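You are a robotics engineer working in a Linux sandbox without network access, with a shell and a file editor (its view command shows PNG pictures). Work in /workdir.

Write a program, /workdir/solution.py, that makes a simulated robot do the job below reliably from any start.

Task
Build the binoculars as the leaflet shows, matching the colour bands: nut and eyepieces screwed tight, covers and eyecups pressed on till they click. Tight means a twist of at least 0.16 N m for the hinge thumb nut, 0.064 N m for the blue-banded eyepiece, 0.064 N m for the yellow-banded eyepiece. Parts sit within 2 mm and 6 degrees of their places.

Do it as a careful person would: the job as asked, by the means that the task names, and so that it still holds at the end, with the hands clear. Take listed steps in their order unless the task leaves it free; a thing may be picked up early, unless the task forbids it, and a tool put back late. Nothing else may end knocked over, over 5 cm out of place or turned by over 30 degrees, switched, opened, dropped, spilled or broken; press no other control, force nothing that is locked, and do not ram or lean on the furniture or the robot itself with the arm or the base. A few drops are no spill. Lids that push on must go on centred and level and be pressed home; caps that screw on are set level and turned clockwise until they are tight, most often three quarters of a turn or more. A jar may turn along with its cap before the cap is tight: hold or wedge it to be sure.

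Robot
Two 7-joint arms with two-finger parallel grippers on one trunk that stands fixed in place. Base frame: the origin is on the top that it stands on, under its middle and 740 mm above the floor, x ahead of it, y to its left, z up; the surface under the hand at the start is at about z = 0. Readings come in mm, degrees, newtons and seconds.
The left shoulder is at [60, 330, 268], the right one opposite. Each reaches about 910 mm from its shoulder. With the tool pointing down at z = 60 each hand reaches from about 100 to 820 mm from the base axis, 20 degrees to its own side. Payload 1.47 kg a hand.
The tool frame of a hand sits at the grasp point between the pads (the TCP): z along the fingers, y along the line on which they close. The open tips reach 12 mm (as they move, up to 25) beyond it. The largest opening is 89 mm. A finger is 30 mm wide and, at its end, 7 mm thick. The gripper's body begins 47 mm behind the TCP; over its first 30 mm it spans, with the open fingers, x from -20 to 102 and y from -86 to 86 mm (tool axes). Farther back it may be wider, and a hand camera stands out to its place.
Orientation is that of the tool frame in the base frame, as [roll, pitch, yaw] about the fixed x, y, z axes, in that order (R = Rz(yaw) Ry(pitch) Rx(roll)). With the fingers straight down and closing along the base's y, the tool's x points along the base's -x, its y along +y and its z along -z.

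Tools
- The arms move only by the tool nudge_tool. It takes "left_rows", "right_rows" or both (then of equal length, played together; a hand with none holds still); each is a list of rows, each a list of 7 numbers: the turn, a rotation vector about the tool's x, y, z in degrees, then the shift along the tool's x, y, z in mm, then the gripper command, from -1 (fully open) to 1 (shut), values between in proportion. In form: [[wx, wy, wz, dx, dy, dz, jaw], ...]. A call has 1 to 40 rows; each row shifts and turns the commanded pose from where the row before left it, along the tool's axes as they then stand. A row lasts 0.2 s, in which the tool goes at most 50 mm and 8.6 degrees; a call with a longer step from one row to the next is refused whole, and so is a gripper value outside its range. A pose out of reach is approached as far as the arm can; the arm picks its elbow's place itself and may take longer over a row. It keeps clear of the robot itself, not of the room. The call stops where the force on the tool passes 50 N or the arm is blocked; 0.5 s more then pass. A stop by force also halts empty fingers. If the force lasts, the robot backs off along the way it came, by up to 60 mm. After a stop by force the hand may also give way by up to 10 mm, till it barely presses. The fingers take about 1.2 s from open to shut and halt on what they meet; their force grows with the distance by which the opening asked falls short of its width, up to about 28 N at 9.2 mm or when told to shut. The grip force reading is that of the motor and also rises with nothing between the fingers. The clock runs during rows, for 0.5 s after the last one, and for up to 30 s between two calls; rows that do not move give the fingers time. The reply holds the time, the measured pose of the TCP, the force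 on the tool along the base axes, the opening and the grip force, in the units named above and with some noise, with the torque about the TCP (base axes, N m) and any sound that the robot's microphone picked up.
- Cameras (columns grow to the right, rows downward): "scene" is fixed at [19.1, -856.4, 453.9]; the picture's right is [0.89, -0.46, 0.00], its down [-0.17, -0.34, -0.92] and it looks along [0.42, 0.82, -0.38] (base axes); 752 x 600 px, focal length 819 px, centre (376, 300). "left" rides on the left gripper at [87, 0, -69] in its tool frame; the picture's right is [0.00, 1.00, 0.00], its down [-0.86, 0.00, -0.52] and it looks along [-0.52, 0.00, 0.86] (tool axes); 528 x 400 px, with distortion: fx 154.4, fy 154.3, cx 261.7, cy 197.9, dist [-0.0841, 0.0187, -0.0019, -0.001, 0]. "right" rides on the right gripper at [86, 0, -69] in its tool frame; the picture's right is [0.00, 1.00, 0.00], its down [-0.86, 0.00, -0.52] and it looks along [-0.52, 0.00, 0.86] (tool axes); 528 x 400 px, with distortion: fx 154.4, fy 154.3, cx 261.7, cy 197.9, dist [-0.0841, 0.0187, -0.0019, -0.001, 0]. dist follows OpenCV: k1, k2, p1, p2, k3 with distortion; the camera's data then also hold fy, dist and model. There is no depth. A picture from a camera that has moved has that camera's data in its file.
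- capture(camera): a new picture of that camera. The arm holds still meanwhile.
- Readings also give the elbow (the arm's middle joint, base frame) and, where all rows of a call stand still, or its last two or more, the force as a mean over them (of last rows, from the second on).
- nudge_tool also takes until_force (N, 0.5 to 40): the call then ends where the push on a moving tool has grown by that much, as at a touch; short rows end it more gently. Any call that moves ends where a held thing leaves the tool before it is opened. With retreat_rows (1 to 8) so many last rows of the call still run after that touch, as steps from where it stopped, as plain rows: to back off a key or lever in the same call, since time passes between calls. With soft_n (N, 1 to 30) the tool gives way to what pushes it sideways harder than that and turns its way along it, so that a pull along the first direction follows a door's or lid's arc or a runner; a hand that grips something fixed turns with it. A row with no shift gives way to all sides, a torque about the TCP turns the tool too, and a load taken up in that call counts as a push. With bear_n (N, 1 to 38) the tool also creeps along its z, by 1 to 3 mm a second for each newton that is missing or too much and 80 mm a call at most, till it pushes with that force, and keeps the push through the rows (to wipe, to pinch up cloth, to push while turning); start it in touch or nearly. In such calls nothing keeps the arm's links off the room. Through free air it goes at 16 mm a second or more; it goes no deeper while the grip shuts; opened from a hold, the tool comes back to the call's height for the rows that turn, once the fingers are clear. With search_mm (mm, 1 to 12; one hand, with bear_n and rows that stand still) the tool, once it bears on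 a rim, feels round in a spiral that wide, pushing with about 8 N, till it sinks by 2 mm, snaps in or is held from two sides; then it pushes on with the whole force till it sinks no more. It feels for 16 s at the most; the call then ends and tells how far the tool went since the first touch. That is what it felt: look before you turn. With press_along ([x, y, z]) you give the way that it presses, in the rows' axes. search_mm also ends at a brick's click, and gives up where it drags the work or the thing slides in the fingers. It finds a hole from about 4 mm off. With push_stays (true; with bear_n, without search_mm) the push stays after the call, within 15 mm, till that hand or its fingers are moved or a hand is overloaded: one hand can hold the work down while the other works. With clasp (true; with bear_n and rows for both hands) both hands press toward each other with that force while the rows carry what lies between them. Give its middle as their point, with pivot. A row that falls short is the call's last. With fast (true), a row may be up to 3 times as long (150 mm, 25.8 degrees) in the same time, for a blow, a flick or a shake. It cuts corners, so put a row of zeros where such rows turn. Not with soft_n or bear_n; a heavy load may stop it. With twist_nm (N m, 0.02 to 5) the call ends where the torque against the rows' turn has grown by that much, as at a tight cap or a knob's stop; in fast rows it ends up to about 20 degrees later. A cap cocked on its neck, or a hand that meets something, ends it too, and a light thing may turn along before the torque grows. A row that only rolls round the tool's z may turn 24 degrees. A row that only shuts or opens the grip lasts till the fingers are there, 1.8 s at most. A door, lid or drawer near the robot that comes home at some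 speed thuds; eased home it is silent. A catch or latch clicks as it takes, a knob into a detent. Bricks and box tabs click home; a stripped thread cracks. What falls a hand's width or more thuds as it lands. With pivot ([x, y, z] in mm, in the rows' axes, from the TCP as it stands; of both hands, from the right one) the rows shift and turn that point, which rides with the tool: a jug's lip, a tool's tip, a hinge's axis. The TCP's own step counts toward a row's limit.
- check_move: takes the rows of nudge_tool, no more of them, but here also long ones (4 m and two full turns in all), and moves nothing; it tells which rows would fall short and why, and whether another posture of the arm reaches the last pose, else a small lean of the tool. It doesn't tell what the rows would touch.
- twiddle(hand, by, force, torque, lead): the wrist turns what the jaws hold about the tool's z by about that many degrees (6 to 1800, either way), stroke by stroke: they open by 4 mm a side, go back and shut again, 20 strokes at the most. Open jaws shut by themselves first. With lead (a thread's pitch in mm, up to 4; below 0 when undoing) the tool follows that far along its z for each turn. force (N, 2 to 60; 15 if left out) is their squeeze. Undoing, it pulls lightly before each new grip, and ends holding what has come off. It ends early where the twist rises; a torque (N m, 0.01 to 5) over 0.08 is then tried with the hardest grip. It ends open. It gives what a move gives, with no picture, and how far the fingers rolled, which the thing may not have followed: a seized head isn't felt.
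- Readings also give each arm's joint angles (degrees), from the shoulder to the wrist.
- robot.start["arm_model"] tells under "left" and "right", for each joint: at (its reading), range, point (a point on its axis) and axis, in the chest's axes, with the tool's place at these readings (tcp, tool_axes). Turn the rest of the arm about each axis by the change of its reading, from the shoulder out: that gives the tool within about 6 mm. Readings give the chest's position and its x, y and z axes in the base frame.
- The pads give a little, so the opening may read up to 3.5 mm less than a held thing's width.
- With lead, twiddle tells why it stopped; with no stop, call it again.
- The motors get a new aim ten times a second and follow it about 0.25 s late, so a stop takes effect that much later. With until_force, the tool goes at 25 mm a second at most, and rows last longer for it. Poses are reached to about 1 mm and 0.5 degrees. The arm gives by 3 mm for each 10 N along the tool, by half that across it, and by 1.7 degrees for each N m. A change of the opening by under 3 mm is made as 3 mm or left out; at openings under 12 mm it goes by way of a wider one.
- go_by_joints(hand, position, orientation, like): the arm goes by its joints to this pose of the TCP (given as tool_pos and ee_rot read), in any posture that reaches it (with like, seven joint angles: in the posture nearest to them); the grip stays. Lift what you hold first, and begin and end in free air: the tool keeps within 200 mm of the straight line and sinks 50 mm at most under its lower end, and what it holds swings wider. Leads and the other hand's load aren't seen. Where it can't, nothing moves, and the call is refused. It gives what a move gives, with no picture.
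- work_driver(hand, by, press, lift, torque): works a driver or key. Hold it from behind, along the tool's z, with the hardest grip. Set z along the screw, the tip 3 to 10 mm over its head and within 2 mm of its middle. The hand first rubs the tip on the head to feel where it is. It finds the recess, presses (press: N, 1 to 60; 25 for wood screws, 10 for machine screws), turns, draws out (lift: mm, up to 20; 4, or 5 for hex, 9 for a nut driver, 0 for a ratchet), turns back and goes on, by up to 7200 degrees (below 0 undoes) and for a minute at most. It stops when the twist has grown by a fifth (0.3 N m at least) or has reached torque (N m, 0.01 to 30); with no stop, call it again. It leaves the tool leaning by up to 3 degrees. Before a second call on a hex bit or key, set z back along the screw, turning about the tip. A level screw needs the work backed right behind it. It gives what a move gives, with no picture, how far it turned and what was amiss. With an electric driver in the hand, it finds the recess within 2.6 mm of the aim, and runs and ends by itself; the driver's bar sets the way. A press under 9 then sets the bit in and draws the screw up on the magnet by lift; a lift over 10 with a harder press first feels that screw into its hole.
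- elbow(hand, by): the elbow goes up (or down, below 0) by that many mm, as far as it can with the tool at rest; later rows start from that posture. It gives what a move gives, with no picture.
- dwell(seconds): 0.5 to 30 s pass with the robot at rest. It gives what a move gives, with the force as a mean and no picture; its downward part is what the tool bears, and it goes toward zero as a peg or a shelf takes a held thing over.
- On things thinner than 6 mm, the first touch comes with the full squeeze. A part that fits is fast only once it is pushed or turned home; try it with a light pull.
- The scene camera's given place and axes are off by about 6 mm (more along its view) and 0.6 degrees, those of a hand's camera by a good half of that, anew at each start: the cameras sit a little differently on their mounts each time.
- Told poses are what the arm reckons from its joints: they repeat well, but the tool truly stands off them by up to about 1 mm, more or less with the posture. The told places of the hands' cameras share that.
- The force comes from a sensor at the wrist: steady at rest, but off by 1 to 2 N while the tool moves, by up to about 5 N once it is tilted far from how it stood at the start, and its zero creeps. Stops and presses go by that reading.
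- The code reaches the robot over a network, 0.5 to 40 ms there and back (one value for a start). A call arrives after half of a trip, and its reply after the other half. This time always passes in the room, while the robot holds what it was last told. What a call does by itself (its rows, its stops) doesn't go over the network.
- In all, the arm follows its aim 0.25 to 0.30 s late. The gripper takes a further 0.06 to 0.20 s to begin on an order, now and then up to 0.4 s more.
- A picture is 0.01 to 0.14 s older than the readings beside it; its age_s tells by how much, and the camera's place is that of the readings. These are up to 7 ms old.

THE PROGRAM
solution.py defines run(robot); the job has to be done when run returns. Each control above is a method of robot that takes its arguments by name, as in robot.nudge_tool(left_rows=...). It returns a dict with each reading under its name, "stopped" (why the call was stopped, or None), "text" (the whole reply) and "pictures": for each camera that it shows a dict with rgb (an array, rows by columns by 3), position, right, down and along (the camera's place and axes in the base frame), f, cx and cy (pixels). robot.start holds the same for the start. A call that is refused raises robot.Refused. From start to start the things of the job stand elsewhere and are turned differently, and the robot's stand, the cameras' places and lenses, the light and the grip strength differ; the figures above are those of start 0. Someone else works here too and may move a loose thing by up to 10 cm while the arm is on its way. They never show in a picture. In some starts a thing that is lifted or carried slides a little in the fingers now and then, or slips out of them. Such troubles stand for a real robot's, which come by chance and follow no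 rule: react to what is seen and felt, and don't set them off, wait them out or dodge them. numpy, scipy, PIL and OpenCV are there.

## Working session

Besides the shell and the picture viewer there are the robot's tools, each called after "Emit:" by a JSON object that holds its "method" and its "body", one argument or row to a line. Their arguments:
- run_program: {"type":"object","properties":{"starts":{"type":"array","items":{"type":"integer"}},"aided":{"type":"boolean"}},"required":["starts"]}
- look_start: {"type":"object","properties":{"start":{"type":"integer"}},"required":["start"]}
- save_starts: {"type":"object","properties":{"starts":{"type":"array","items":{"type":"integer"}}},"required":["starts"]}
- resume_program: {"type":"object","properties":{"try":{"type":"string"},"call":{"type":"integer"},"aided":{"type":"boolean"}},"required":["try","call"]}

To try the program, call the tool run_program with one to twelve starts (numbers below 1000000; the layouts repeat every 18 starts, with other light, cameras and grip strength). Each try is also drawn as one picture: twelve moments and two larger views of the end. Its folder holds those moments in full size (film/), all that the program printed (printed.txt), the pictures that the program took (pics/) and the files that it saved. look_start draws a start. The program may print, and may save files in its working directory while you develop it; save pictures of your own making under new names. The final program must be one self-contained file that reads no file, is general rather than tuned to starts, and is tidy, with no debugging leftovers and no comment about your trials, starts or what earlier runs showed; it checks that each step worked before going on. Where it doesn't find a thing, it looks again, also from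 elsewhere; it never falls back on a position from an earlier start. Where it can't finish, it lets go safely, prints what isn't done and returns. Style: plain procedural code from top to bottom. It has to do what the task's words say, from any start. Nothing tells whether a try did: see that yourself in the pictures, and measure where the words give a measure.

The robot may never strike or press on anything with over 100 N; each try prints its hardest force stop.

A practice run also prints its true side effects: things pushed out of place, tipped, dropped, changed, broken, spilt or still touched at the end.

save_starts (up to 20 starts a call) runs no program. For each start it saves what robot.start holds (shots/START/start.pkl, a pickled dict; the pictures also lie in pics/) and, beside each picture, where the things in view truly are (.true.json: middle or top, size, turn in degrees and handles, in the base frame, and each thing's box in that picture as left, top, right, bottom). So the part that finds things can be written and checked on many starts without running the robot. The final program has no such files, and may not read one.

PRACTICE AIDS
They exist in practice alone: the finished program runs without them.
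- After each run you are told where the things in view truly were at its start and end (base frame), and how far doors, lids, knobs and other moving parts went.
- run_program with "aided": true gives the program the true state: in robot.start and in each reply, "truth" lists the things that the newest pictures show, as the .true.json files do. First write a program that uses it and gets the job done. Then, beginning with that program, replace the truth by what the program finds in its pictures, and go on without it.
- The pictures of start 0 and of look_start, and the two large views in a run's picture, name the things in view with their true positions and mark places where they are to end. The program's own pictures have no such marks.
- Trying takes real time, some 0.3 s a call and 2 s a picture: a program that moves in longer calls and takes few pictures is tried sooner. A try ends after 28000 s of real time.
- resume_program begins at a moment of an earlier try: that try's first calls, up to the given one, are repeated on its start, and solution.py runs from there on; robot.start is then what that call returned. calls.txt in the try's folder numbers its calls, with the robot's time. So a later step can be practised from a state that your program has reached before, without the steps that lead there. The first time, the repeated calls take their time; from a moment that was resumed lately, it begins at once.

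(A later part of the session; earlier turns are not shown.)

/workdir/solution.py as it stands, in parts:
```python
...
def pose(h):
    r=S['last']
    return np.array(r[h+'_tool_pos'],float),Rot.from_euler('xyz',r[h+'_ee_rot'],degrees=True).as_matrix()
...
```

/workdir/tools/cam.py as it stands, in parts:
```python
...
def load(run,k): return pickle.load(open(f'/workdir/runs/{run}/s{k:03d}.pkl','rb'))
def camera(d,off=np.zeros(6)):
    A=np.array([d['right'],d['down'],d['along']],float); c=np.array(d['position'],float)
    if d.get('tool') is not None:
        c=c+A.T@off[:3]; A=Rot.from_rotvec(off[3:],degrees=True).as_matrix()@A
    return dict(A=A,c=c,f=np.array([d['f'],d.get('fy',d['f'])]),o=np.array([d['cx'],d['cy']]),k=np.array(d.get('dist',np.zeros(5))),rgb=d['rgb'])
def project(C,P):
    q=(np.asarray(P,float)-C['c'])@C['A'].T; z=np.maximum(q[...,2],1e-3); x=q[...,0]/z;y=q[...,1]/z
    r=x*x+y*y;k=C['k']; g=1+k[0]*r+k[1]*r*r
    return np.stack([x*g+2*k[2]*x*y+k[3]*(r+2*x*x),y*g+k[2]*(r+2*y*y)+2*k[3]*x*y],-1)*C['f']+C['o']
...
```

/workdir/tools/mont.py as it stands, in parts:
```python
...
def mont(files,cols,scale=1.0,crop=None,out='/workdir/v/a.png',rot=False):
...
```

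Emit:
{"method": "resume_program", "body": {
  "try": "runs/014_start1",
  "call": 265,
  "aided": true
}}

```text
start 1: the program ran to its end; ended at 501 s after 103 calls; force stops 0; side effects: none; picture: runs/015_start1/film.png
truly, at the start (base frame, mm): hinge collar middle [411.0, 106.0, 7.0], turned -173.0 degrees; red hinge ring middle [243.0, -137.0, 5.0], turned -106.0 degrees; mounted prism middle [230.0, 337.0, 10.0], turned 45.0 degrees; bare prism middle [339.0, 224.0, 10.0], turned 158.0 degrees; dioptre ring middle [451.0, 231.0, 5.0], turned 139.0 degrees; mounted prism middle [169.0, 34.0, 10.0], turned -142.0 degrees; bare prism middle [488.0, -193.0, 10.0], turned -122.0 degrees; dioptre ring middle [182.0, -310.0, 5.0], turned 130.0 degrees; hinge thumb nut middle [297.0, -174.0, 7.0], turned 153.0 degrees; blue-banded prism cover middle [449.0, 393.0, 29.0], turned 72.0 degrees; blue-banded eyepiece middle [232.0, 123.0, 12.0], turned 79.0 degrees; rubber eyecup middle [405.0, -119.0, 9.0], turned -32.0 degrees; yellow-banded prism cover middle [365.0, -356.0, 29.0], turned 43.0 degrees; yellow-banded eyepiece middle [174.0, -132.0, 12.0], turned -62.0 degrees; rubber eyecup middle [397.0, -37.0, 9.0], turned 160.0 degrees; binocular body middle [316.0, 0.0, 57.0], turned -90.0 degrees
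truly, at the end (base frame, mm): hinge collar middle [316.0, 1.0, 79.0], turned -176.0 degrees; red hinge ring middle [316.0, 1.0, 91.0], turned -109.0 degrees; mounted prism middle [315.0, -35.0, 73.0], turned 0.0 degrees; dioptre ring middle [451.0, 231.0, 5.0], turned 139.0 degrees; bare prism middle [325.0, -45.0, 93.0], turned -91.0 degrees; dioptre ring middle [182.0, -310.0, 5.0], turned 130.0 degrees; hinge thumb nut middle [316.0, 1.0, 103.0], turned 151.0 degrees; blue-banded prism cover middle [316.0, 46.0, 95.0], turned 90.0 degrees; blue-banded eyepiece middle [232.0, 123.0, 12.0], turned 79.0 degrees; rubber eyecup middle [405.0, -119.0, 9.0], turned -32.0 degrees; yellow-banded eyepiece middle [174.0, -132.0, 12.0], turned -62.0 degrees; rubber eyecup middle [397.0, -37.0, 9.0], turned 160.0 degrees; binocular body middle [316.0, 1.0, 57.0], turned -90.0 degrees; rework bin middle [673.0, -432.0, 38.0], turned -93.0 degrees; binocular leaflet middle [601.0, 58.0, 133.0], turned -90.0 degrees
hanged by as much as was asked; the c']
   T blue-banded prism cover [317.0, 43.0, 123.0] 90.0 1 [87.0, 159.0]
   T yellow-banded prism cover [539.0, -380.0, 36.0] -180.0 0 [0.0, 71.0]
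   T binocular body [316.0, 1.0, 57.0] -90.0 0 [8.0, 105.0]
shot 9
   T blue-banded prism cover [316.0, 46.0, 95.0] 90.0 0 [59.0, 130.0]
   T yellow-banded prism cover [539.0, -380.0, 36.0] -180.0 0 [0.0, 71.0]
   T binocular body [316.0, 1.0, 57.0] -90.0 0 [8.0, 105.0]
shot 10
shot 11
shot 12
shot 13
shot 14
shot 15
shot 16
shot 17
gripped [528.8, -379.7, 42.8] [-179.9, 0.1, -179.9] F [-0.1, 0.0, 0.0] M [0.01, -0.02, 0.01] gap 59.3 27.1  478.5 
shot 18
   T blue-banded prism cover [316.0, 46.0, 95.0] 90.0 0 [59.0, 130.0]
   T yellow-banded prism cover [315.0, -36.0, 150.0] -90.0 3 [113.0, 188.0]
   T binocular body [316.0, 1.0, 57.0] -90.0 0 [8.0, 105.0]
down [314.9, -46.5, 156.2] [180.0, 0.0, -90.0] F [0.2, -0.4, 0.0] M [0.03, 0.07, 0.01] gap 58.7 27.6 stopped in row 5 (right hand): the force on the tool changed by as muc 490.0 
['stopped in row 5 (right hand): the force on the tool changed by as much as was asked; the ']
   T blue-banded prism cover [316.0, 46.0, 95.0] 90.0 0 [59.0, 130.0]
   T yellow-banded prism cover [316.0, -36.0, 147.0] -90.0 3 [110.0, 184.0]
   T binocular body [316.0, 1.0, 57.0] -90.0 0 [8.0, 105.0]
down [315.1, -46.6, 155.9] [180.0, 0.4, -89.8] F [0.1, -0.1, -0.3] M [0.03, 0.02, 0.0] gap 58.7 27.6 stopped in row 4 (right hand): the force on the tool changed by as muc 491.3 
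['stopped in row 4 (right hand): the force on the tool changed by as much as was asked; the ']
   T blue-banded prism cover [316.0, 46.0, 95.0] 90.0 0 [59.0, 130.0]
   T yellow-banded prism cover [316.0, -36.0, 147.0] -90.0 3 [110.0, 184.0]
   T binocular body [316.0, 1.0, 57.0] -90.0 0 [8.0, 105.0]
down [315.6, -46.4, 156.3] [179.8, 0.1, -89.8] F [-0.6, -0.2, 0.7] M [0.04, 0.04, 0.04] gap 58.7 27.3 stopped in row 5 (right hand): the force on the tool changed by as muc 492.8 
['stopped in row 5 (right hand): the force on the tool changed by as much as was asked; the ']
   T blue-banded prism cover [316.0, 46.0, 95.0] 90.0 0 [59.0, 130.0]
   T yellow-banded prism cover [316.0, -36.0, 147.0] -90.0 3 [110.0, 184.0]
   T binocular body [316.0, 1.0, 57.0] -90.0 0 [8.0, 105.0]
shot 19
   T blue-banded prism cover [316.0, 46.0, 95.0] 90.0 0 [59.0, 130.0]
   T yellow-banded prism cover [114.0, -27.0, 29.0] 25.0 90 [0.0, 58.0]
   T binocular body [316.0, 1.0, 57.0] -90.0 0 [8.0, 105.0]
```

```bash
cd /workdir; cat runs/015_start1/printed.txt | cut -c1-200 | grep -v "body" | head -40; python3 -c "
import sys; sys.path.insert(0,'tools')
from cam import *; from mont import mont
for k in range(20):
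    d=load('015_start1',k); print(k,d['read']['clock'],np.round(d['tool'][0]),[(t['name'][:12],t['centre'],t['yaw']) for t in d['truth'] if 'cover' in t['name'] or 'bin' in t['name'][-3:] or 'leaf' in t['name']])
mont([load('015_start1',k)['rgb'] for k in (1,3,5,7,8,9,11,13,15,17,18,19)],4,0.9)
"
```

```text
shot 0
shot 1
shot 2
shot 3
shot 4
shot 5
shot 6
shot 7
gripped [531.4, 380.3, 42.2] [179.9, -0.1, -0.1] F [0.6, 0.0, 0.6] M [-0.02, -0.02, 0.03] gap 59.3 27.3  421.8 
shot 8
   T blue-banded prism cover [316.0, 44.0, 153.0] 90.0 0 [118.0, 189.0]
   T yellow-banded prism cover [539.0, -380.0, 36.0] -180.0 0 [0.0, 71.0]
down [317.3, 46.8, 130.2] [179.7, 0.1, -89.8] F [-0.3, 0.2, 1.2] M [-0.01, -0.03, 0.03] gap 59.3 27.6 stopped in row 19 (left hand): the force on the tool changed by as muc 430.5 
['stopped in row 19 (left hand): the force on the tool changed by as much as was asked; the ']
   T blue-banded prism cover [317.0, 43.0, 123.0] 90.0 0 [88.0, 159.0]
   T yellow-banded prism cover [539.0, -380.0, 36.0] -180.0 0 [0.0, 71.0]
down [317.4, 46.7, 130.1] [179.9, 0.4, -89.7] F [0.3, -0.1, 0.5] M [-0.01, -0.02, 0.01] gap 59.3 27.2 stopped in row 4 (left hand): the force on the tool changed by as much 431.9 
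['stopped in row 4 (left hand): the force on the tool changed by as much as was asked; the c']
   T blue-banded prism cover [317.0, 43.0, 123.0] 91.0 0 [88.0, 159.0]
   T yellow-banded prism cover [539.0, -380.0, 36.0] -180.0 0 [0.0, 71.0]
down [317.4, 46.6, 130.0] [179.8, 0.5, -90.0] F [-0.1, -0.2, 0.7] M [0.01, -0.02, 0.01] gap 59.3 27.6 stopped in row 5 (left hand): the force on the tool changed by as much 433.4 
['stopped in row 5 (left hand): the force on the tool changed by as much as was asked; the c']
   T blue-banded prism cover [317.0, 43.0, 123.0] 90.0 1 [87.0, 159.0]
   T yellow-banded prism cover [539.0, -380.0, 36.0] -180.0 0 [0.0, 71.0]
shot 9
   T blue-banded prism cover [316.0, 46.0, 95.0] 90.0 0 [59.0, 130.0]
   T yellow-banded prism cover [539.0, -380.0, 36.0] -180.0 0 [0.0, 71.0]
shot 10
shot 11
shot 12
shot 13
shot 14
shot 15
shot 16
shot 17
gripped [528.8, -379.7, 42.8] [-179.9, 0.1, -179.9] F [-0.1, 0.0, 0.0] M [0.01, -0.02, 0.01] gap 59.3 27.1  478.5 
shot 18
   T blue-banded prism cover [316.0, 46.0, 95.0] 90.0 0 [59.0, 130.0]
   T yellow-banded prism cover [315.0, -36.0, 150.0] -90.0 3 [113.0, 188.0]
down [314.9, -46.5, 156.2] [180.0, 0.0, -90.0] F [0.2, -0.4, 0.0] M [0.03, 0.07, 0.01] gap 58.7 27.6 stopped in row 5 (right hand): the force on the tool changed by as muc 490.0 
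0 385.2 [445. 380. 131.] [('blue-banded ', [535.0, 380.0, 36.0], -180.0), ('yellow-bande', [539.0, -380.0, 36.0], -180.0)]
1 386.8 [445. 380. 131.] [('blue-banded ', [535.0, 380.0, 36.0], -180.0), ('yellow-bande', [539.0, -380.0, 36.0], -180.0)]
2 391.6 [532. 467. 131.] [('blue-banded ', [535.0, 380.0, 36.0], -180.0), ('yellow-bande', [539.0, -380.0, 36.0], -180.0)]
3 393.2 [531. 467. 131.] [('blue-banded ', [535.0, 380.0, 36.0], -180.0), ('yellow-bande', [539.0, -380.0, 36.0], -180.0)]
4 400.9 [618. 380. 131.] [('blue-banded ', [535.0, 380.0, 36.0], -180.0), ('yellow-bande', [539.0, -380.0, 36.0], -180.0)]
5 402.4 [618. 380. 131.] [('blue-banded ', [535.0, 380.0, 36.0], -180.0), ('yellow-bande', [539.0, -380.0, 36.0], -180.0)]
6 409.2 [532. 293. 131.] [('blue-banded ', [535.0, 380.0, 36.0], -180.0), ('yellow-bande', [539.0, -380.0, 36.0], -180.0)]
7 410.8 [531. 293. 131.] [('blue-banded ', [535.0, 380.0, 36.0], -180.0), ('yellow-bande', [539.0, -380.0, 36.0], -180.0)]
8 426.2 [317.  47. 160.] [('blue-banded ', [317.0, 43.0, 153.0], 90.0), ('yellow-bande', [539.0, -380.0, 36.0], -180.0)]
9 433.4 [317.  47. 130.] [('blue-banded ', [317.0, 43.0, 123.0], 90.0), ('yellow-bande', [539.0, -380.0, 36.0], -180.0), ('rework bin', [673.0, -432.0, 38.0], -93.0)]
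10 443.7 [ 443. -379.  131.] [('blue-banded ', [316.0, 46.0, 95.0], 90.0), ('yellow-bande', [539.0, -380.0, 36.0], -180.0), ('rework bin', [673.0, -432.0, 38.0], -93.0), ('binocular le', [601.0, 58.0, 133.0], -90.0)]
11 445.3 [ 442. -379.  131.] [('blue-banded ', [316.0, 46.0, 95.0], 90.0), ('yellow-bande', [539.0, -380.0, 36.0], -180.0), ('rework bin', [673.0, -432.0, 38.0], -93.0), ('binocular le', [601.0, 58.0, 133.0], -90.0)]
12 450.1 [ 529. -466.  130.] [('blue-banded ', [316.0, 46.0, 95.0], 90.0), ('yellow-bande', [539.0, -380.0, 36.0], -180.0), ('rework bin', [673.0, -432.0, 38.0], -93.0)]
13 451.7 [ 529. -466.  130.] [('blue-banded ', [316.0, 46.0, 95.0], 90.0), ('yellow-bande', [539.0, -380.0, 36.0], -180.0), ('rework bin', [673.0, -432.0, 38.0], -93.0)]
14 459.1 [ 616. -379.  131.] [('blue-banded ', [316.0, 46.0, 95.0], 90.0), ('yellow-bande', [539.0, -380.0, 36.0], -180.0), ('rework bin', [673.0, -432.0, 38.0], -93.0), ('binocular le', [601.0, 58.0, 133.0], -90.0)]
15 460.7 [ 616. -379.  131.] [('blue-banded ', [316.0, 46.0, 95.0], 90.0), ('yellow-bande', [539.0, -380.0, 36.0], -180.0), ('rework bin', [673.0, -432.0, 38.0], -93.0), ('binocular le', [601.0, 58.0, 133.0], -90.0)]
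16 465.3 [ 528. -292.  131.] [('blue-banded ', [316.0, 46.0, 95.0], 90.0), ('yellow-bande', [539.0, -380.0, 36.0], -180.0), ('rework bin', [673.0, -432.0, 38.0], -93.0), ('binocular le', [601.0, 58.0, 133.0], -90.0)]
17 466.9 [ 528. -292.  131.] [('blue-banded ', [316.0, 46.0, 95.0], 90.0), ('yellow-bande', [539.0, -380.0, 36.0], -180.0), ('rework bin', [673.0, -432.0, 38.0], -93.0), ('binocular le', [601.0, 58.0, 133.0], -90.0)]
18 488.4 [315. -47. 160.] [('blue-banded ', [316.0, 46.0, 95.0], 90.0), ('yellow-bande', [315.0, -36.0, 150.0], -90.0), ('binocular le', [601.0, 58.0, 133.0], -90.0)]
19 492.8 [316. -46. 156.] [('blue-banded ', [316.0, 46.0, 95.0], 90.0), ('yellow-bande', [316.0, -36.0, 147.0], -90.0), ('binocular le', [601.0, 58.0, 133.0], -90.0)]
```

View /workdir/v/a.png

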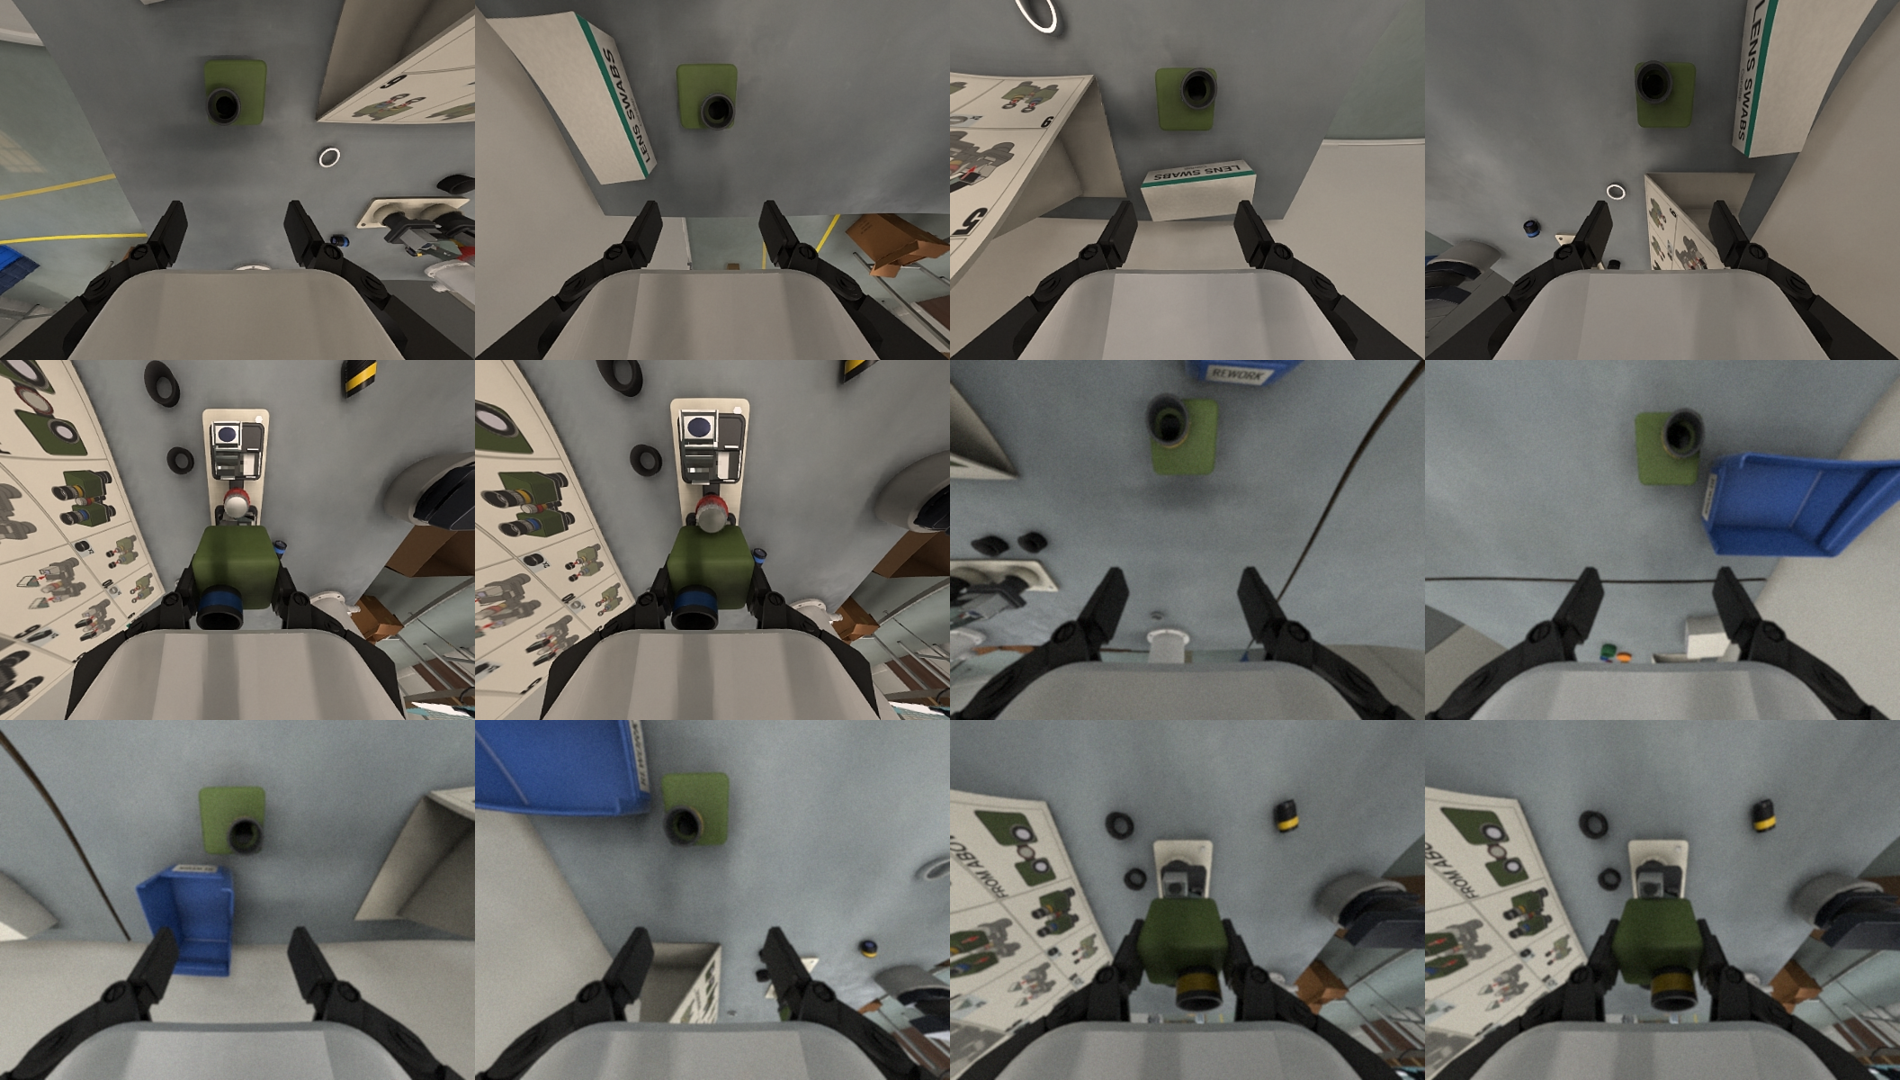

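```bash
cd /workdir
python3 -c "
import sys; sys.path.insert(0,'tools')
from cam import *
np.set_printoptions(precision=2,suppress=True,linewidth=160)
for k in list(range(8))+list(range(10,18)):
    d=load('015_start1',k); p,R=d['tool']; print(k,p,d['position'],R.T@(np.array(d['position'])-p),d.get('age_s'),d['along'],d['right'])
"; cat runs/015_start1/pics/*left.json | head -c 1200
```

```text
0 [445.3 380.3 131.2] [533.  380.7 199.3] [ 87.58  -0.55 -68.25] 0.091 [-0.52  0.   -0.85] [-0. -1. -0.]
1 [445.2 380.5 130.9] [532.7 380.7 199.1] [ 87.38  -0.35 -68.35] 0.098 [-0.52  0.   -0.85] [-0. -1. -0.]
2 [531.6 467.  130.6] [532.5 381.  199.1] [ 86.    -0.75 -68.5 ] 0.113 [-0.    0.52 -0.86] [-1. -0.  0.]
3 [531.3 466.9 130.8] [532.3 380.9 199.4] [ 86.    -0.85 -68.6 ] 0.12 [-0.    0.52 -0.86] [-1. -0.  0.]
4 [618.5 380.3 130.8] [532.3 380.8 199.2] [ 86.08   0.53 -68.55] 0.107 [ 0.52 -0.   -0.86] [-0.  1. -0.]
5 [618.4 380.3 131. ] [532.3 380.9 199.4] [ 85.98   0.63 -68.55] 0.114 [ 0.52 -0.   -0.86] [-0.  1. -0.]
6 [531.8 293.4 131.3] [531.8 380.7 199. ] [ 87.06   0.22 -68.01] 0.098 [-0.   -0.52 -0.85] [ 1.    0.01 -0.  ]
7 [531.2 293.1 131.1] [531.7 380.5 199.3] [ 87.16   0.84 -68.51] 0.095 [ 0.   -0.52 -0.85] [ 1.    0.01 -0.  ]
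10 [ 442.6 -379.3  130.9] [ 528.8 -379.3  201.3] [ 86.45   0.03 -70.1 ] 0.117 [-0.52  0.   -0.86] [ 0. -1. -0.]
11 [ 442.2 -379.2  131. ] [ 528.5 -379.2  201.5] [ 86.55   0.03 -70.2 ] 0.1 [-0.52 -0.   -0.86] [ 0. -1. -0.]
12 [ 529.4 -466.   130.3] [ 529.2 -379.9  200.7] [ 86.35  -0.32 -70.1 ] 0.116 [-0.   -0.51 -0.86] [ 1.  0. -0.]
13 [ 529.1 -465.8  130.5] [ 529.  -379.8  201. ] [ 86.25  -0.22 -70.2 ] 0.089 [-0.   -0.51 -0.86] [ 1.  0. -0.]
14 [ 616.2 -378.6  130.6] [ 529.7 -378.6  201.2] [ 86.75  -0.27 -70.3 ] 0.111 [ 0.51 -0.   -0.86] [ 0.  1. -0.]
15 [ 616.2 -378.6  131.1] [ 529.7 -378.6  201.6] [ 86.75  -0.27 -70.2 ] 0.117 [ 0.51 -0.   -0.86] [ 0.  1. -0.]
16 [ 528.1 -292.3  131.1] [ 527.7 -379.4  201.4] [ 87.1    0.25 -70.3 ] 0.104 [ 0.    0.52 -0.86] [-1.  0. -0.]
17 [ 528.2 -292.4  131.3] [ 527.7 -379.4  201.6] [ 87.     0.23 -70.3 ] 0.111 [ 0.    0.52 -0.86] [-1.  0. -0.]
{"position": [533.0, 380.7, 199.3], "right": [-0.0014, -1.0, -0.0002], "down": [-0.8543, 0.0011, 0.5198], "along": [-0.5198, 0.001, -0.8543], "f": 154.4, "cx": 261.7, "cy": 197.9, "fy": 154.3, "dist": [-0.0841, 0.0187, -0.0019, -0.001, 0], "model": "radial", "age_s": 0.091}{"position": [532.7, 380.7, 199.1], "right": [-0.0016, -1.0, -0.0005], "down": [-0.8544, 0.0011, 0.5196], "along": [-0.5196, 0.0013, -0.8544], "f": 154.4, "cx": 261.7, "cy": 197.9, "fy": 154.3, "dist": [-0.0841, 0.0187, -0.0019, -0.001, 0], "model": "radial", "age_s": 0.098}{"position": [532.5, 381.0, 199.1], "right": [-1.0, -0.0019, 0.0015], "down": [-0.0009, 0.8562, 0.5168], "along": [-0.0022, 0.5168, -0.8562], "f": 154.4, "cx": 261.7, "cy": 197.9, "fy": 154.3, "dist": [-0.0841, 0.0187, -0.0019, -0.001, 0], "model": "radial", "age_s": 0.113}{"position": [532.3, 380.9, 199.4], "right": [-1.0, -0.0019, 0.0008], "down": [-0.0013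, 0.8559, 0.5172], "along": [-0.0016, 0.5172, -0.8559], "f": 154.4, "cx": 261.7, "cy": 197.9, "fy": 154.3, "dist": [-0.0841, 0.0187, -0.0019, -0.001, 0], "model": "radial", "age_s": 0.12}{"position": [532.3, 380.8, 199.2], "right": [-0.0022, 1.0, -0.002], "down": [0.8554, 0.0029, 0.518], "a
```

```bash
cd /workdir
cat > tools/fuse1.py <<'EOF'
import sys; sys.path.insert(0,'/workdir/tools')
from cam import *; from mont import mont
def hand_mask():
    m=np.ones((400,528),np.uint8); cv2.fillPoly(m,[np.array([[0,400],[0,345],[150,240],[180,205],[222,205],[215,285],[310,285],[303,205],[345,205],[375,240],[528,345],[528,400]])],0); return m
M=hand_mask()
def rel(C):
    L=np.log(cv2.GaussianBlur(C['rgb'].astype(np.float32),(0,0),.6)+8)
    return L
out=[]
for run in('012_start26','012_start34'):
    X,Y=np.meshgrid(np.arange(680,-20,-1.),np.arange(600,-600,-1.),indexing='ij'); P=np.stack([X,Y,np.full_like(X,9)],-1)
    I=[];W=[]
    for k in range(14):
        C=camera(load(run,k)); uv=project(C,P).astype(np.float32); d=P-C['c']; r=np.linalg.norm(d,axis=-1); cosv=-d[...,2]/r; fw=(d@C['A'][2])/r
        ok=(cv2.remap(M,uv[...,0],uv[...,1],0)>0)&(fw>.45)
        L=cv2.remap(rel(C),uv[...,0],uv[...,1],cv2.INTER_LINEAR); near=ok&(cosv>.8)&(X<480)&(X>150)
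        L-=np.median(L[near],axis=0); I.append(L); W.append(ok*np.maximum(cosv-.55,0)**3)
    I=np.array(I);W=np.array(W)
    best=np.take_along_axis(I,W.argmax(0)[None,...,None],0)[0]
    mean=(I*W[...,None]).sum(0)/(W.sum(0)[...,None]+1e-9)
    out+=[np.clip(np.exp(mean)*128,0,255).astype(np.uint8)]
mont(out,1,1.3)
EOF
python3 tools/fuse1.py
```

```text
(no output)
```

View /workdir/v/a.png

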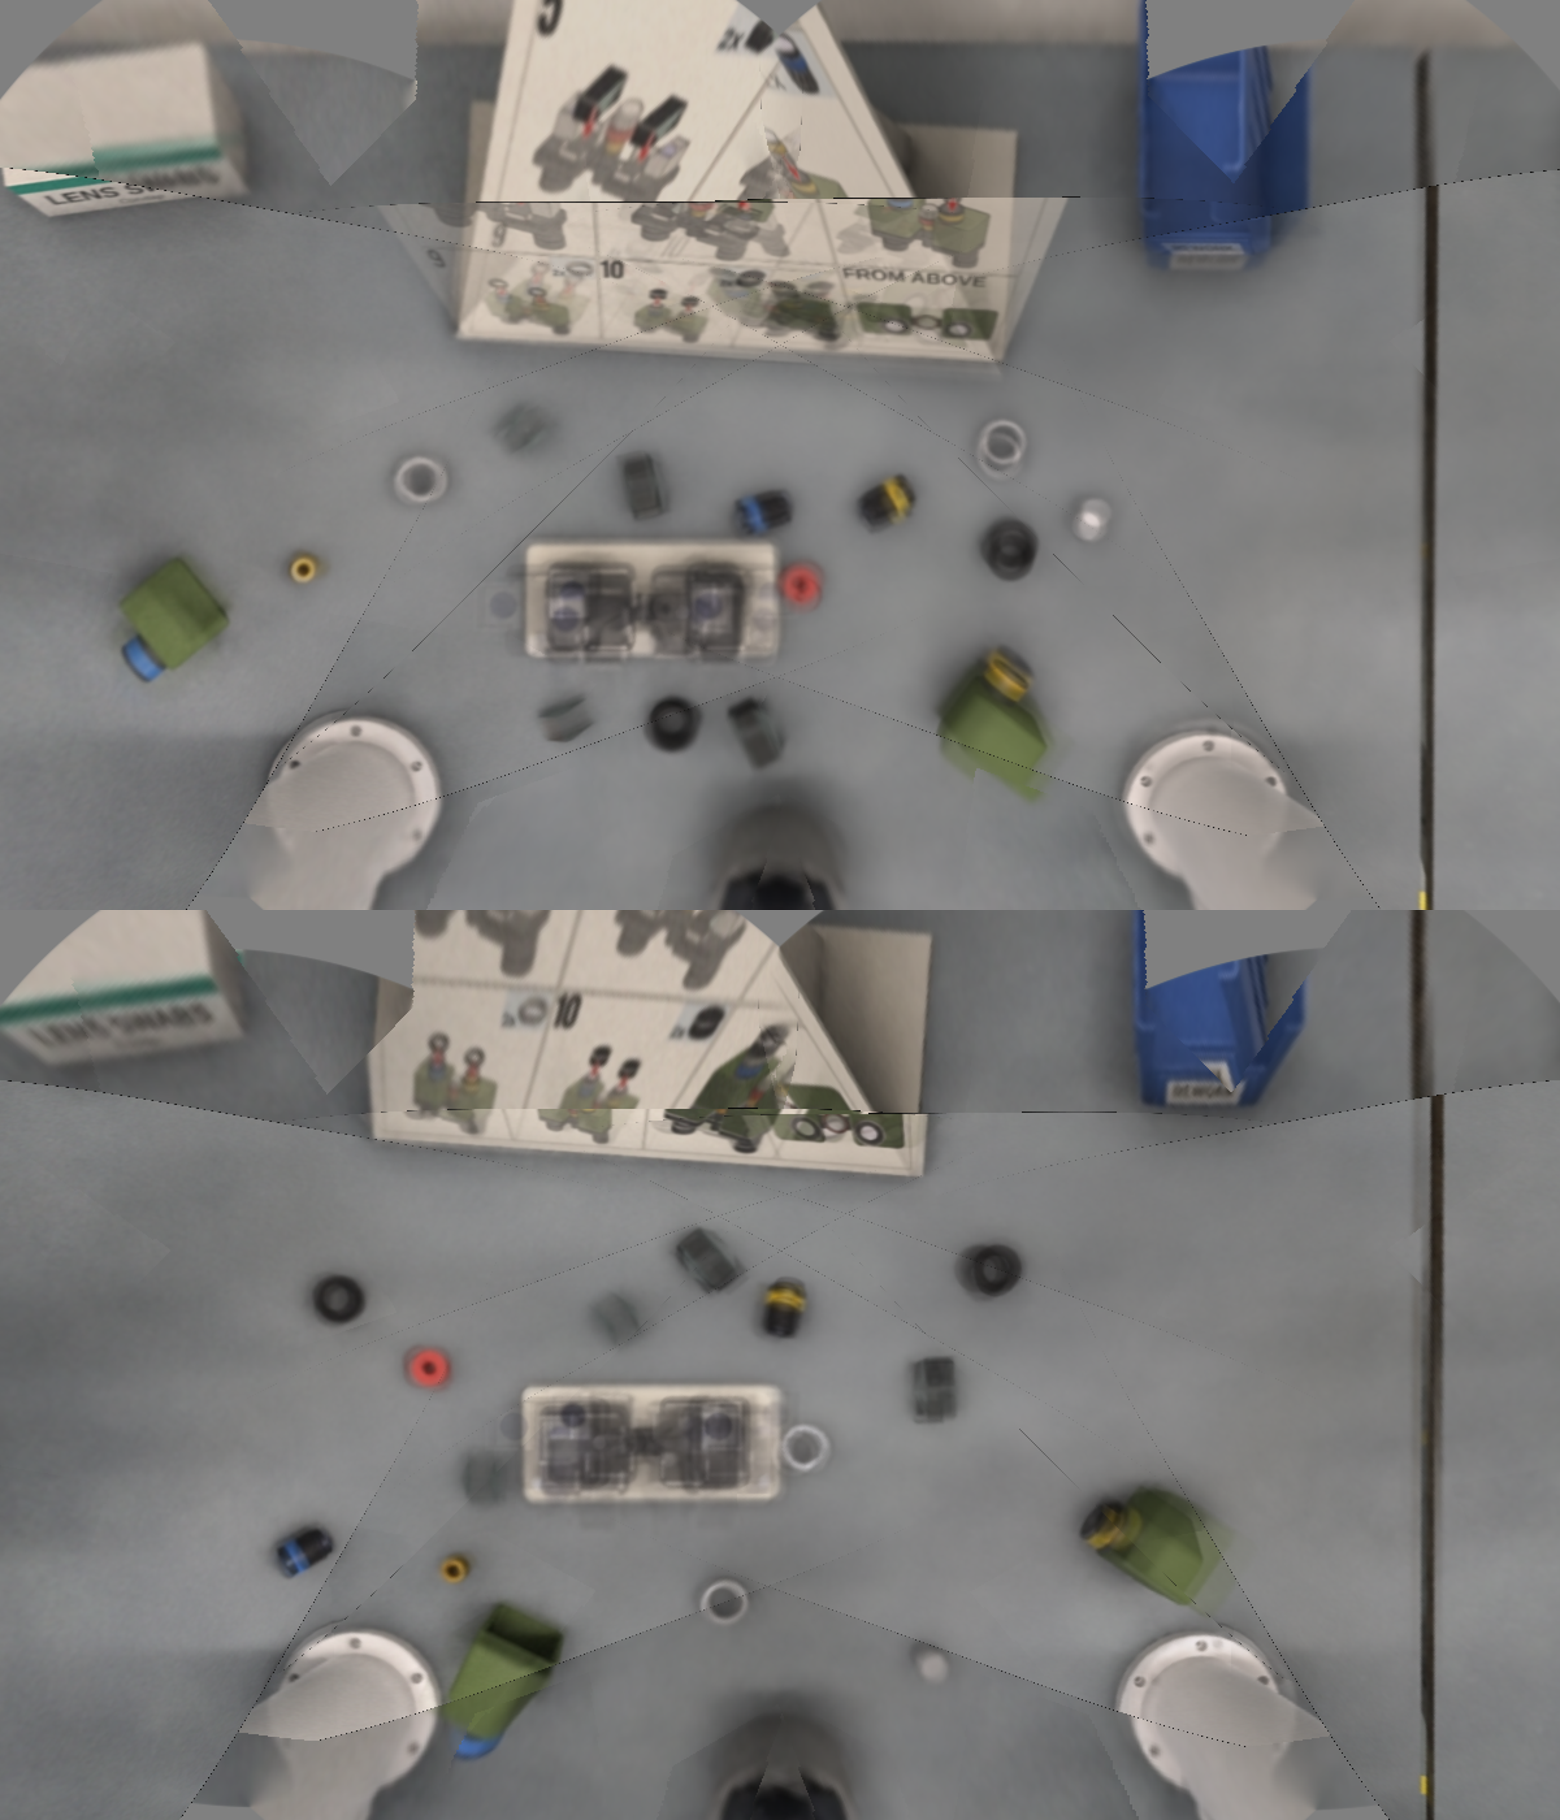

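```bash
cd /workdir; cat > src/a_head.py <<'EOF'
"""Builds the binoculars: finds the parts with the hand cameras and fits them in the leaflet's order.

Lengths are in mm and angles in degrees. A hand's attitude is a heading (where its camera side
points on the table) and a tilt about the closing line (above 0 raises the camera).
"""
import cv2
import numpy as np
from scipy.ndimage import gaussian_filter1d
from scipy.optimize import least_squares
from scipy.spatial.transform import Rotation

SIDE = {"left": 1, "right": -1}
OTHER = {"left": "right", "right": "left"}
UP = np.array([0.0, 0.0, 1.0])
FULL_GAP = 89.0
TRAVEL_Z = 320.0
CAMERA_ON_TOOL = np.array([87.0, 0.0, -69.0])

state = {}


# ---------------------------------------------------------------- geometry

def wrap(angle):
    return (angle + 180) % 360 - 180


def toward(heading):
    return np.array([np.cos(np.radians(heading)), np.sin(np.radians(heading)), 0.0])


def bearing(vector):
    return np.degrees(np.arctan2(vector[1], vector[0]))


def about(axis, angle):
    return Rotation.from_euler(axis, angle, degrees=True).as_matrix()


def attitude(heading, tilt=0.0):
    return about("z", heading) @ np.diag([1.0, -1.0, -1.0]) @ about("y", tilt)


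def unit(vectors):
    return vectors / np.maximum(np.linalg.norm(vectors, axis=-1, keepdims=True), 1e-9)


def dot(a, b):
    return (a * b).sum(-1)


def angle_about(a, b, axis):
    return np.degrees(np.arctan2(dot(np.cross(a, b), axis), dot(a, b)))

EOF
cat > src/b_arm.py <<'EOF'

# ---------------------------------------------------------------- arms

JOINT_LOW = np.array([-170, -110, -170, 5, -170, -90, -165])
JOINT_HIGH = np.array([170, 112, 170, 172, 170, 172, 165])


def shoulder(hand):
    return np.array([60.0, 330.0 * SIDE[hand], 268.0])


def tip_reach(gap):
    """How far the finger tips stand beyond the TCP at this opening."""
    return np.sqrt(55 ** 2 - (gap / 2 - 9) ** 2) - 30.04


def easy_posture(hand, position, axes):
    """The least strained joint angles for a tool pose and their strain, or (None, inf)."""
    sign = -SIDE[hand]
    q7 = np.tile(np.arange(-164, 165, 4.0), 4)
    fold, flip = np.repeat([[1, 1, -1, -1], [1, -1, 1, -1]], len(q7) // 4, axis=1)
    roll, z7 = np.radians(sign * q7)[:, None], axes[:, 2]
    x6 = np.sin(roll) * axes[:, 1] - np.cos(roll) * axes[:, 0]
    span = position - 246.8 * z7 + 76 * x6 - shoulder(hand)
    length, line = np.linalg.norm(span, axis=1), unit(span)
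    upper, fore = np.hypot(293, 52.5), np.hypot(342.5, 77.5)
    bend = (length ** 2 - upper ** 2 - fore ** 2) / (2 * upper * fore)
    q4 = np.arccos(np.clip(bend, -1, 1)) + np.arctan2(52.5, 293) + np.arctan2(77.5, 342.5)
    sideways, forward = dot(line, x6), dot(line, z7)
    lean = (342.5 + 293 * np.cos(q4) + 52.5 * np.sin(q4)) / length / np.maximum(np.hypot(sideways, forward), 1e-9)
    pitch = (np.arctan2(sideways, forward) + fold * np.arccos(np.clip(lean, -1, 1)))[:, None]
    z4 = np.cos(pitch) * z7 + np.sin(pitch) * x6
    x4 = unit(line - dot(line, z4)[:, None] * z4) * np.sign(52.5 * np.cos(q4) - 293 * np.sin(q4) - 77.5)[:, None]
    y4 = np.cross(z4, x4)
    z3 = np.cos(q4)[:, None] * z4 - np.sin(q4)[:, None] * x4
    y2, y6 = unit(np.cross(UP, z3)) * flip[:, None], np.cross(z7, x6)
    joints = np.c_[sign * angle_about(np.array([0.0, 1.0, 0.0]), y2, UP), angle_about(UP, z3, y2),
                   sign * angle_about(y2, y4, z3), np.degrees(q4), sign * angle_about(y4, y6, z4),
                   angle_about(z4, z7, y6), q7]
    joints = joints[(abs(bend) < 1) & (abs(lean) < 1) & np.all((joints > JOINT_LOW) & (joints < JOINT_HIGH), axis=1)]
    if not len(joints):
        return None, np.inf
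    margin = np.minimum(joints - JOINT_LOW, JOINT_HIGH - joints)
    strain = (joints[:, 2] / 60) ** 2 + (joints[:, 4] / 90) ** 2 + (np.maximum(1 - margin / 20, 0) ** 2).sum(1)
    return joints[np.argmin(strain)], strain.min()


def command(name, **arguments):
    reply = getattr(state["robot"], name)(**arguments)
    if "left_tool_pos" in reply and name != "check_move":
        state["reply"] = reply
    return reply


def reading(hand, name):
    return np.array(state["reply"][hand + "_" + name], float)


def tool_pose(hand):
    return reading(hand, "tool_pos"), about("xyz", reading(hand, "ee_rot"))


def heading_and_tilt(axes):
    heading = bearing(axes[:, 1]) + 90
    return heading, np.degrees(np.arctan2(axes[:, 2] @ toward(heading), -axes[2, 2]))


def rows_through(hand, poses):
    position, axes = tool_pose(hand)
    rows = []
    for next_position, next_axes in poses:
        turn = Rotation.from_matrix(axes.T @ next_axes).as_rotvec(degrees=True)
        rows.append([*turn.tolist(), *(axes.T @ (next_position - position)).tolist(), state["jaw"][hand]])
        position, axes = next_position, next_axes
    return rows


def in_steps(start, poses, step=45.0, turn=8.0):
    """Cuts the way through the poses into steps that one row can make."""
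    steps = []
    for (p0, axes0), (p1, axes1) in zip([start] + poses, poses):
        spin = Rotation.from_matrix(axes0.T @ axes1).as_rotvec(degrees=True)
        count = int(max(np.linalg.norm(p1 - p0) / step, np.linalg.norm(spin) / turn)) + 1
        for share in np.arange(1, count + 1) / count:
            steps.append((p0 + share * (p1 - p0), axes0 @ Rotation.from_rotvec(share * spin, degrees=True).as_matrix()))
    return steps


def follow(hand, poses, step=45.0, rest=0, **options):
    """Moves through the poses; tells whether something stopped the hand."""
    steps = in_steps(tool_pose(hand), poses, step)
    rows = rows_through(hand, steps + steps[-1:] * rest)
    for first in range(0, len(rows), 40):
        if command("nudge_tool", **{hand + "_rows": rows[first:first + 40]}, **options)["stopped"]:
            return True
    return False


def set_gap(hand, gap):
    state["jaw"][hand] = float(np.clip(1 - 2 * gap / FULL_GAP, -1, 1))
    command("nudge_tool", **{hand + "_rows": [[0, 0, 0, 0, 0, 0, state["jaw"][hand]]]})


def swing(hand, position, axes, level):
    """Poses that take the tool up to the level, round the shoulder and down to the given pose."""
    joints = easy_posture(hand, position, axes)[0]
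    ends = []
    for (point, frame), roll in ((tool_pose(hand), reading(hand, "joint angles")[6]),
                                 ((position, axes), 0.0 if joints is None else joints[6])):
        offset = point - shoulder(hand)
        heading, tilt = heading_and_tilt(frame)
        twist = roll * SIDE[hand] + wrap(heading - bearing(offset) - roll * SIDE[hand])
        ends.append(np.array([np.hypot(*offset[:2]), bearing(offset), twist, tilt, max(level, point[2])]))
    change = ends[1] - ends[0]
    length = np.hypot(change[0], np.radians(change[1]) * max(ends[0][0], ends[1][0]))
    count = int(max(np.hypot(length, change[4]) / 44, np.hypot(change[1] + change[2], change[3]) / 7.9)) + 1
    poses = []
    for radius, azimuth, twist, tilt, height in np.linspace(ends[0], ends[1], count + 1):
        point = shoulder(hand) * [1, 1, 0] + radius * toward(azimuth) + height * UP
        poses.append((point, attitude(azimuth + twist, tilt)))
    return poses + [(position, axes)]


def arrived(hand, position, axes):
    now, now_axes = tool_pose(hand)
    return np.linalg.norm(now - position) < 4 and Rotation.from_matrix(now_axes.T @ axes).magnitude() < np.radians(3)


def travel(hand, position, axes, level=TRAVEL_Z, rest=0):
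    follow(hand, swing(hand, position, axes, level), rest=rest)
    return arrived(hand, position, axes)


def park(hand):
    position = shoulder(hand) * [1, 1, 0] + 380 * toward(60 * SIDE[hand]) + TRAVEL_Z * UP
    axes = attitude(60 * SIDE[hand])
    if not arrived(hand, position, axes):
        travel(hand, position, axes)
        if abs(reading(hand, "joint angles")[2]) > 15:
            command("elbow", hand=hand, by=200)

EOF
cat > src/c_cam.py <<'EOF'

# ---------------------------------------------------------------- cameras

def picture_axes(picture):
    return np.array([picture["right"], picture["down"], picture["along"]], float)


def nominal_mount(hand):
    """The told place and axes of a hand camera in its tool's frame."""
    picture = state["robot"].start["pictures"][hand]
    position, axes = tool_pose(hand)
    return axes.T @ (np.array(picture["position"]) - position), picture_axes(picture) @ axes


def take_view(hand):
    picture = command("capture", camera=hand)["pictures"][hand]
    return {"hand": hand, "rgb": np.asarray(picture["rgb"], np.float32), "gap": float(reading(hand, "finger_gap")),
            "position": tool_pose(hand)[0], "axes": picture_axes(picture).T @ state["mount"][hand][1],
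            "focal": np.array([picture["f"], picture["fy"]]), "centre": np.array([picture["cx"], picture["cy"]]),
            "dist": np.array(picture["dist"], float)}


def aim(view, error=None):
    """Sets the view's camera place and axes from the tool pose and the mount's error."""
    error = state["mount_error"][view["hand"]] if error is None else error
    place, axes = state["mount"][view["hand"]]
    view["eye"] = view["position"] + view["axes"] @ (place + axes.T @ error[:3])
    view["frame"] = Rotation.from_rotvec(error[3:], degrees=True).as_matrix() @ axes @ view["axes"].T
    return view


def project(view, points):
    local = (points - view["eye"]) @ view["frame"].T
    x, y = np.moveaxis(np.clip(local[..., :2] / np.maximum(local[..., 2:], 1e-3), -4, 4), -1, 0)
    k1, k2, p1, p2 = view["dist"][:4]
    r2 = x * x + y * y
    gain = 1 + k1 * r2 + k2 * r2 * r2
    bent = np.stack([x * gain + 2 * p1 * x * y + p2 * (r2 + 2 * x * x),
                     y * gain + 2 * p2 * x * y + p1 * (r2 + 2 * y * y)], -1)
    return bent * view["focal"] + view["centre"]


def pixels_at(image, spots, how=cv2.INTER_LINEAR):
    return cv2.remap(image, spots.astype(np.float32), None, how)

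EOF
cat > dev_collect.py <<'EOF'

import pickle
def keep(name,obj):
    def small(o):
        if isinstance(o,dict): return {k:(v.astype(np.uint8) if k=='rgb' else small(v)) for k,v in o.items()}
        if isinstance(o,(list,tuple)): return [small(v) for v in o]
        return o
    pickle.dump(small(obj),open(name+'.pkl','wb'))
SURVEY=[(170,150,195),(240,440,240),(350,280,225),(400,400,350),(410,120,0),(290,130,20),(270,-20,330)]
def plate_guess(views):
    X,Y=np.meshgrid(np.arange(130,500,2.),np.arange(-250,300,2.),indexing='ij'); P=np.stack([X,Y,np.full_like(X,9)],-1); S=0;W=0
    for v in views:
        uv=project(aim(v),P); d=unit(P-v['eye']); w=np.maximum(-d[...,2]-.55,0)**3*(uv[...,1]>3)*(uv[...,1]<215)*(abs(uv[...,0]-264)<250)
        L=np.log(pixels_at(v['rgb'],uv)+8); L-=np.median(np.log(v['rgb'][20:200,150:380]+8).reshape(-1,3),axis=0); S=S+np.clip(L.mean(-1),-.4,.4)*w; W=W+w
    M=(S/(W+1e-9)).astype(np.float32); k=np.zeros((53,107),np.float32); k[4:-4,4:-4]=1; k[9:-9,9:-9]=0; k/=k.sum(); k2=np.ones_like(k); k2[4:-4,4:-4]=0; k-=k2/k2.sum(); k[14:-14,22:-22]-=.5/(25*63)
    r=cv2.filter2D(M,-1,k); i=np.unravel_index(r.argmax(),r.shape); return np.array([X[i],Y[i],0])
def run(robot):
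    state.update(robot=robot,reply=robot.start,jaw={h:-1.0 for h in SIDE},mount_error={h:np.zeros(6) for h in SIDE})
    state['mount']={h:nominal_mount(h) for h in SIDE}; log=open('log.txt','w')
    def note(h,ok): print(h,ok,state['reply']['clock'],reading(h,'tool_pos'),reading(h,'joint angles'),state['reply']['stopped'],file=log)
    views=[];cal={h:[] for h in SIDE}; truth=list(robot.start.get('truth',[]))
    def seen(h):
        real=robot.capture
        v=take_view(h); return v
    park('right'); note('right',0)
    for h in SIDE:
        for x,y,hd in SURVEY:
            R=attitude(hd*SIDE[h]); ok=travel(h,np.array([x,y*SIDE[h],280])-R@CAMERA_ON_TOOL,R,level=0 if (x,y)!=SURVEY[0][:2] else TRAVEL_Z); note(h,ok); views.append(take_view(h))
        if h=='left': park(h); note(h,0)
    B=plate_guess(views); print('body',B)
    for h in('right','left'):
        for hd,dy,z in((90,0,200),(0,25,215),(270,0,200),(180,-25,215)):
            R=attitude(hd*SIDE[h]); p=B+[0,dy*SIDE[h],z]-R@CAMERA_ON_TOOL
            ok=travel(h,p,R,level=TRAVEL_Z if hd==90 else 170,rest=3); note(h,ok); cal[h].append(take_view(h))
            if not ok: print('short',h,hd)
        park(h); note(h,0)
    keep('data',dict(mount=state['mount'],views=views,cal=cal,body=B)); log.close()
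EOF
cat src/a_head.py src/b_arm.py src/c_cam.py dev_collect.py > solution.py; python3 -c "
import solution as s, numpy as np
print(s.easy_posture('left',np.array([312,180,211.]),s.attitude(200)), s.heading_and_tilt(s.attitude(200,20)), s.tip_reach(89), s.tip_reach(24))"
```

```text
(array([  33.15971101,  -34.91325446,   -2.14355931,  150.89865362,
         -1.36476458,   64.00218485, -128.        ]), np.float64(0.0015062946929205658)) (np.float64(200.0), np.float64(19.999999999999996)) 11.968927622589938 24.878120870983928
```

Emit:
{"method": "run_program", "body": {
  "starts": [8]
}}

```text
start 8: the program ran to its end; ended at 119 s after 52 calls; force stops 0; side effects: none; picture: runs/016_start8/film.png
truly, at the start (base frame, mm): hinge collar middle [241.0, 367.0, 7.0], turned 144.0 degrees; red hinge ring middle [228.0, -17.0, 5.0], turned -30.0 degrees; mounted prism middle [113.0, 17.0, 10.0], turned 27.0 degrees; bare prism middle [121.0, 166.0, 10.0], turned -69.0 degrees; dioptre ring middle [311.0, 278.0, 5.0], turned -80.0 degrees; mounted prism middle [304.0, 106.0, 10.0], turned 13.0 degrees; bare prism middle [351.0, 197.0, 10.0], turned -46.0 degrees; dioptre ring middle [335.0, -171.0, 5.0], turned -19.0 degrees; hinge thumb nut middle [282.0, -240.0, 7.0], turned -151.0 degrees; blue-banded prism cover middle [206.0, 471.0, 29.0], turned 151.0 degrees; blue-banded eyepiece middle [284.0, 12.0, 12.0], turned -74.0 degrees; rubber eyecup middle [120.0, 81.0, 9.0], turned -80.0 degrees; yellow-banded prism cover middle [138.0, -167.0, 29.0], turned -15.0 degrees; yellow-banded eyepiece middle [292.0, -82.0, 12.0], turned 119.0 degrees; rubber eyecup middle [258.0, -178.0, 9.0], turned -108.0 degrees; binocular leaflet middle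 [506.0, 33.0, 133.0], turned -93.0 degrees
truly, at the end (base frame, mm): hinge collar middle [241.0, 367.0, 7.0], turned 144.0 degrees; red hinge ring middle [228.0, -17.0, 5.0], turned -30.0 degrees; mounted prism middle [113.0, 17.0, 10.0], turned 27.0 degrees; bare prism middle [121.0, 166.0, 10.0], turned -69.0 degrees; dioptre ring middle [311.0, 278.0, 5.0], turned -80.0 degrees; mounted prism middle [304.0, 106.0, 10.0], turned 13.0 degrees; bare prism middle [351.0, 197.0, 10.0], turned -46.0 degrees; dioptre ring middle [335.0, -171.0, 5.0], turned -19.0 degrees; hinge thumb nut middle [282.0, -240.0, 7.0], turned -151.0 degrees; blue-banded eyepiece middle [284.0, 12.0, 12.0], turned -74.0 degrees; rubber eyecup middle [120.0, 81.0, 9.0], turned -80.0 degrees; yellow-banded prism cover middle [138.0, -167.0, 29.0], turned -15.0 degrees; yellow-banded eyepiece middle [292.0, -82.0, 12.0], turned 119.0 degrees; rubber eyecup middle [258.0, -178.0, 9.0], turned -108.0 degrees; ribbed grip ring middle [255.0, -840.0, 13.0], turned -90.0 degrees; sealed lens paper pack middle [560.0, -720.0, 23.0], turned -85.0 degrees
body [216. 100.   0.]
```

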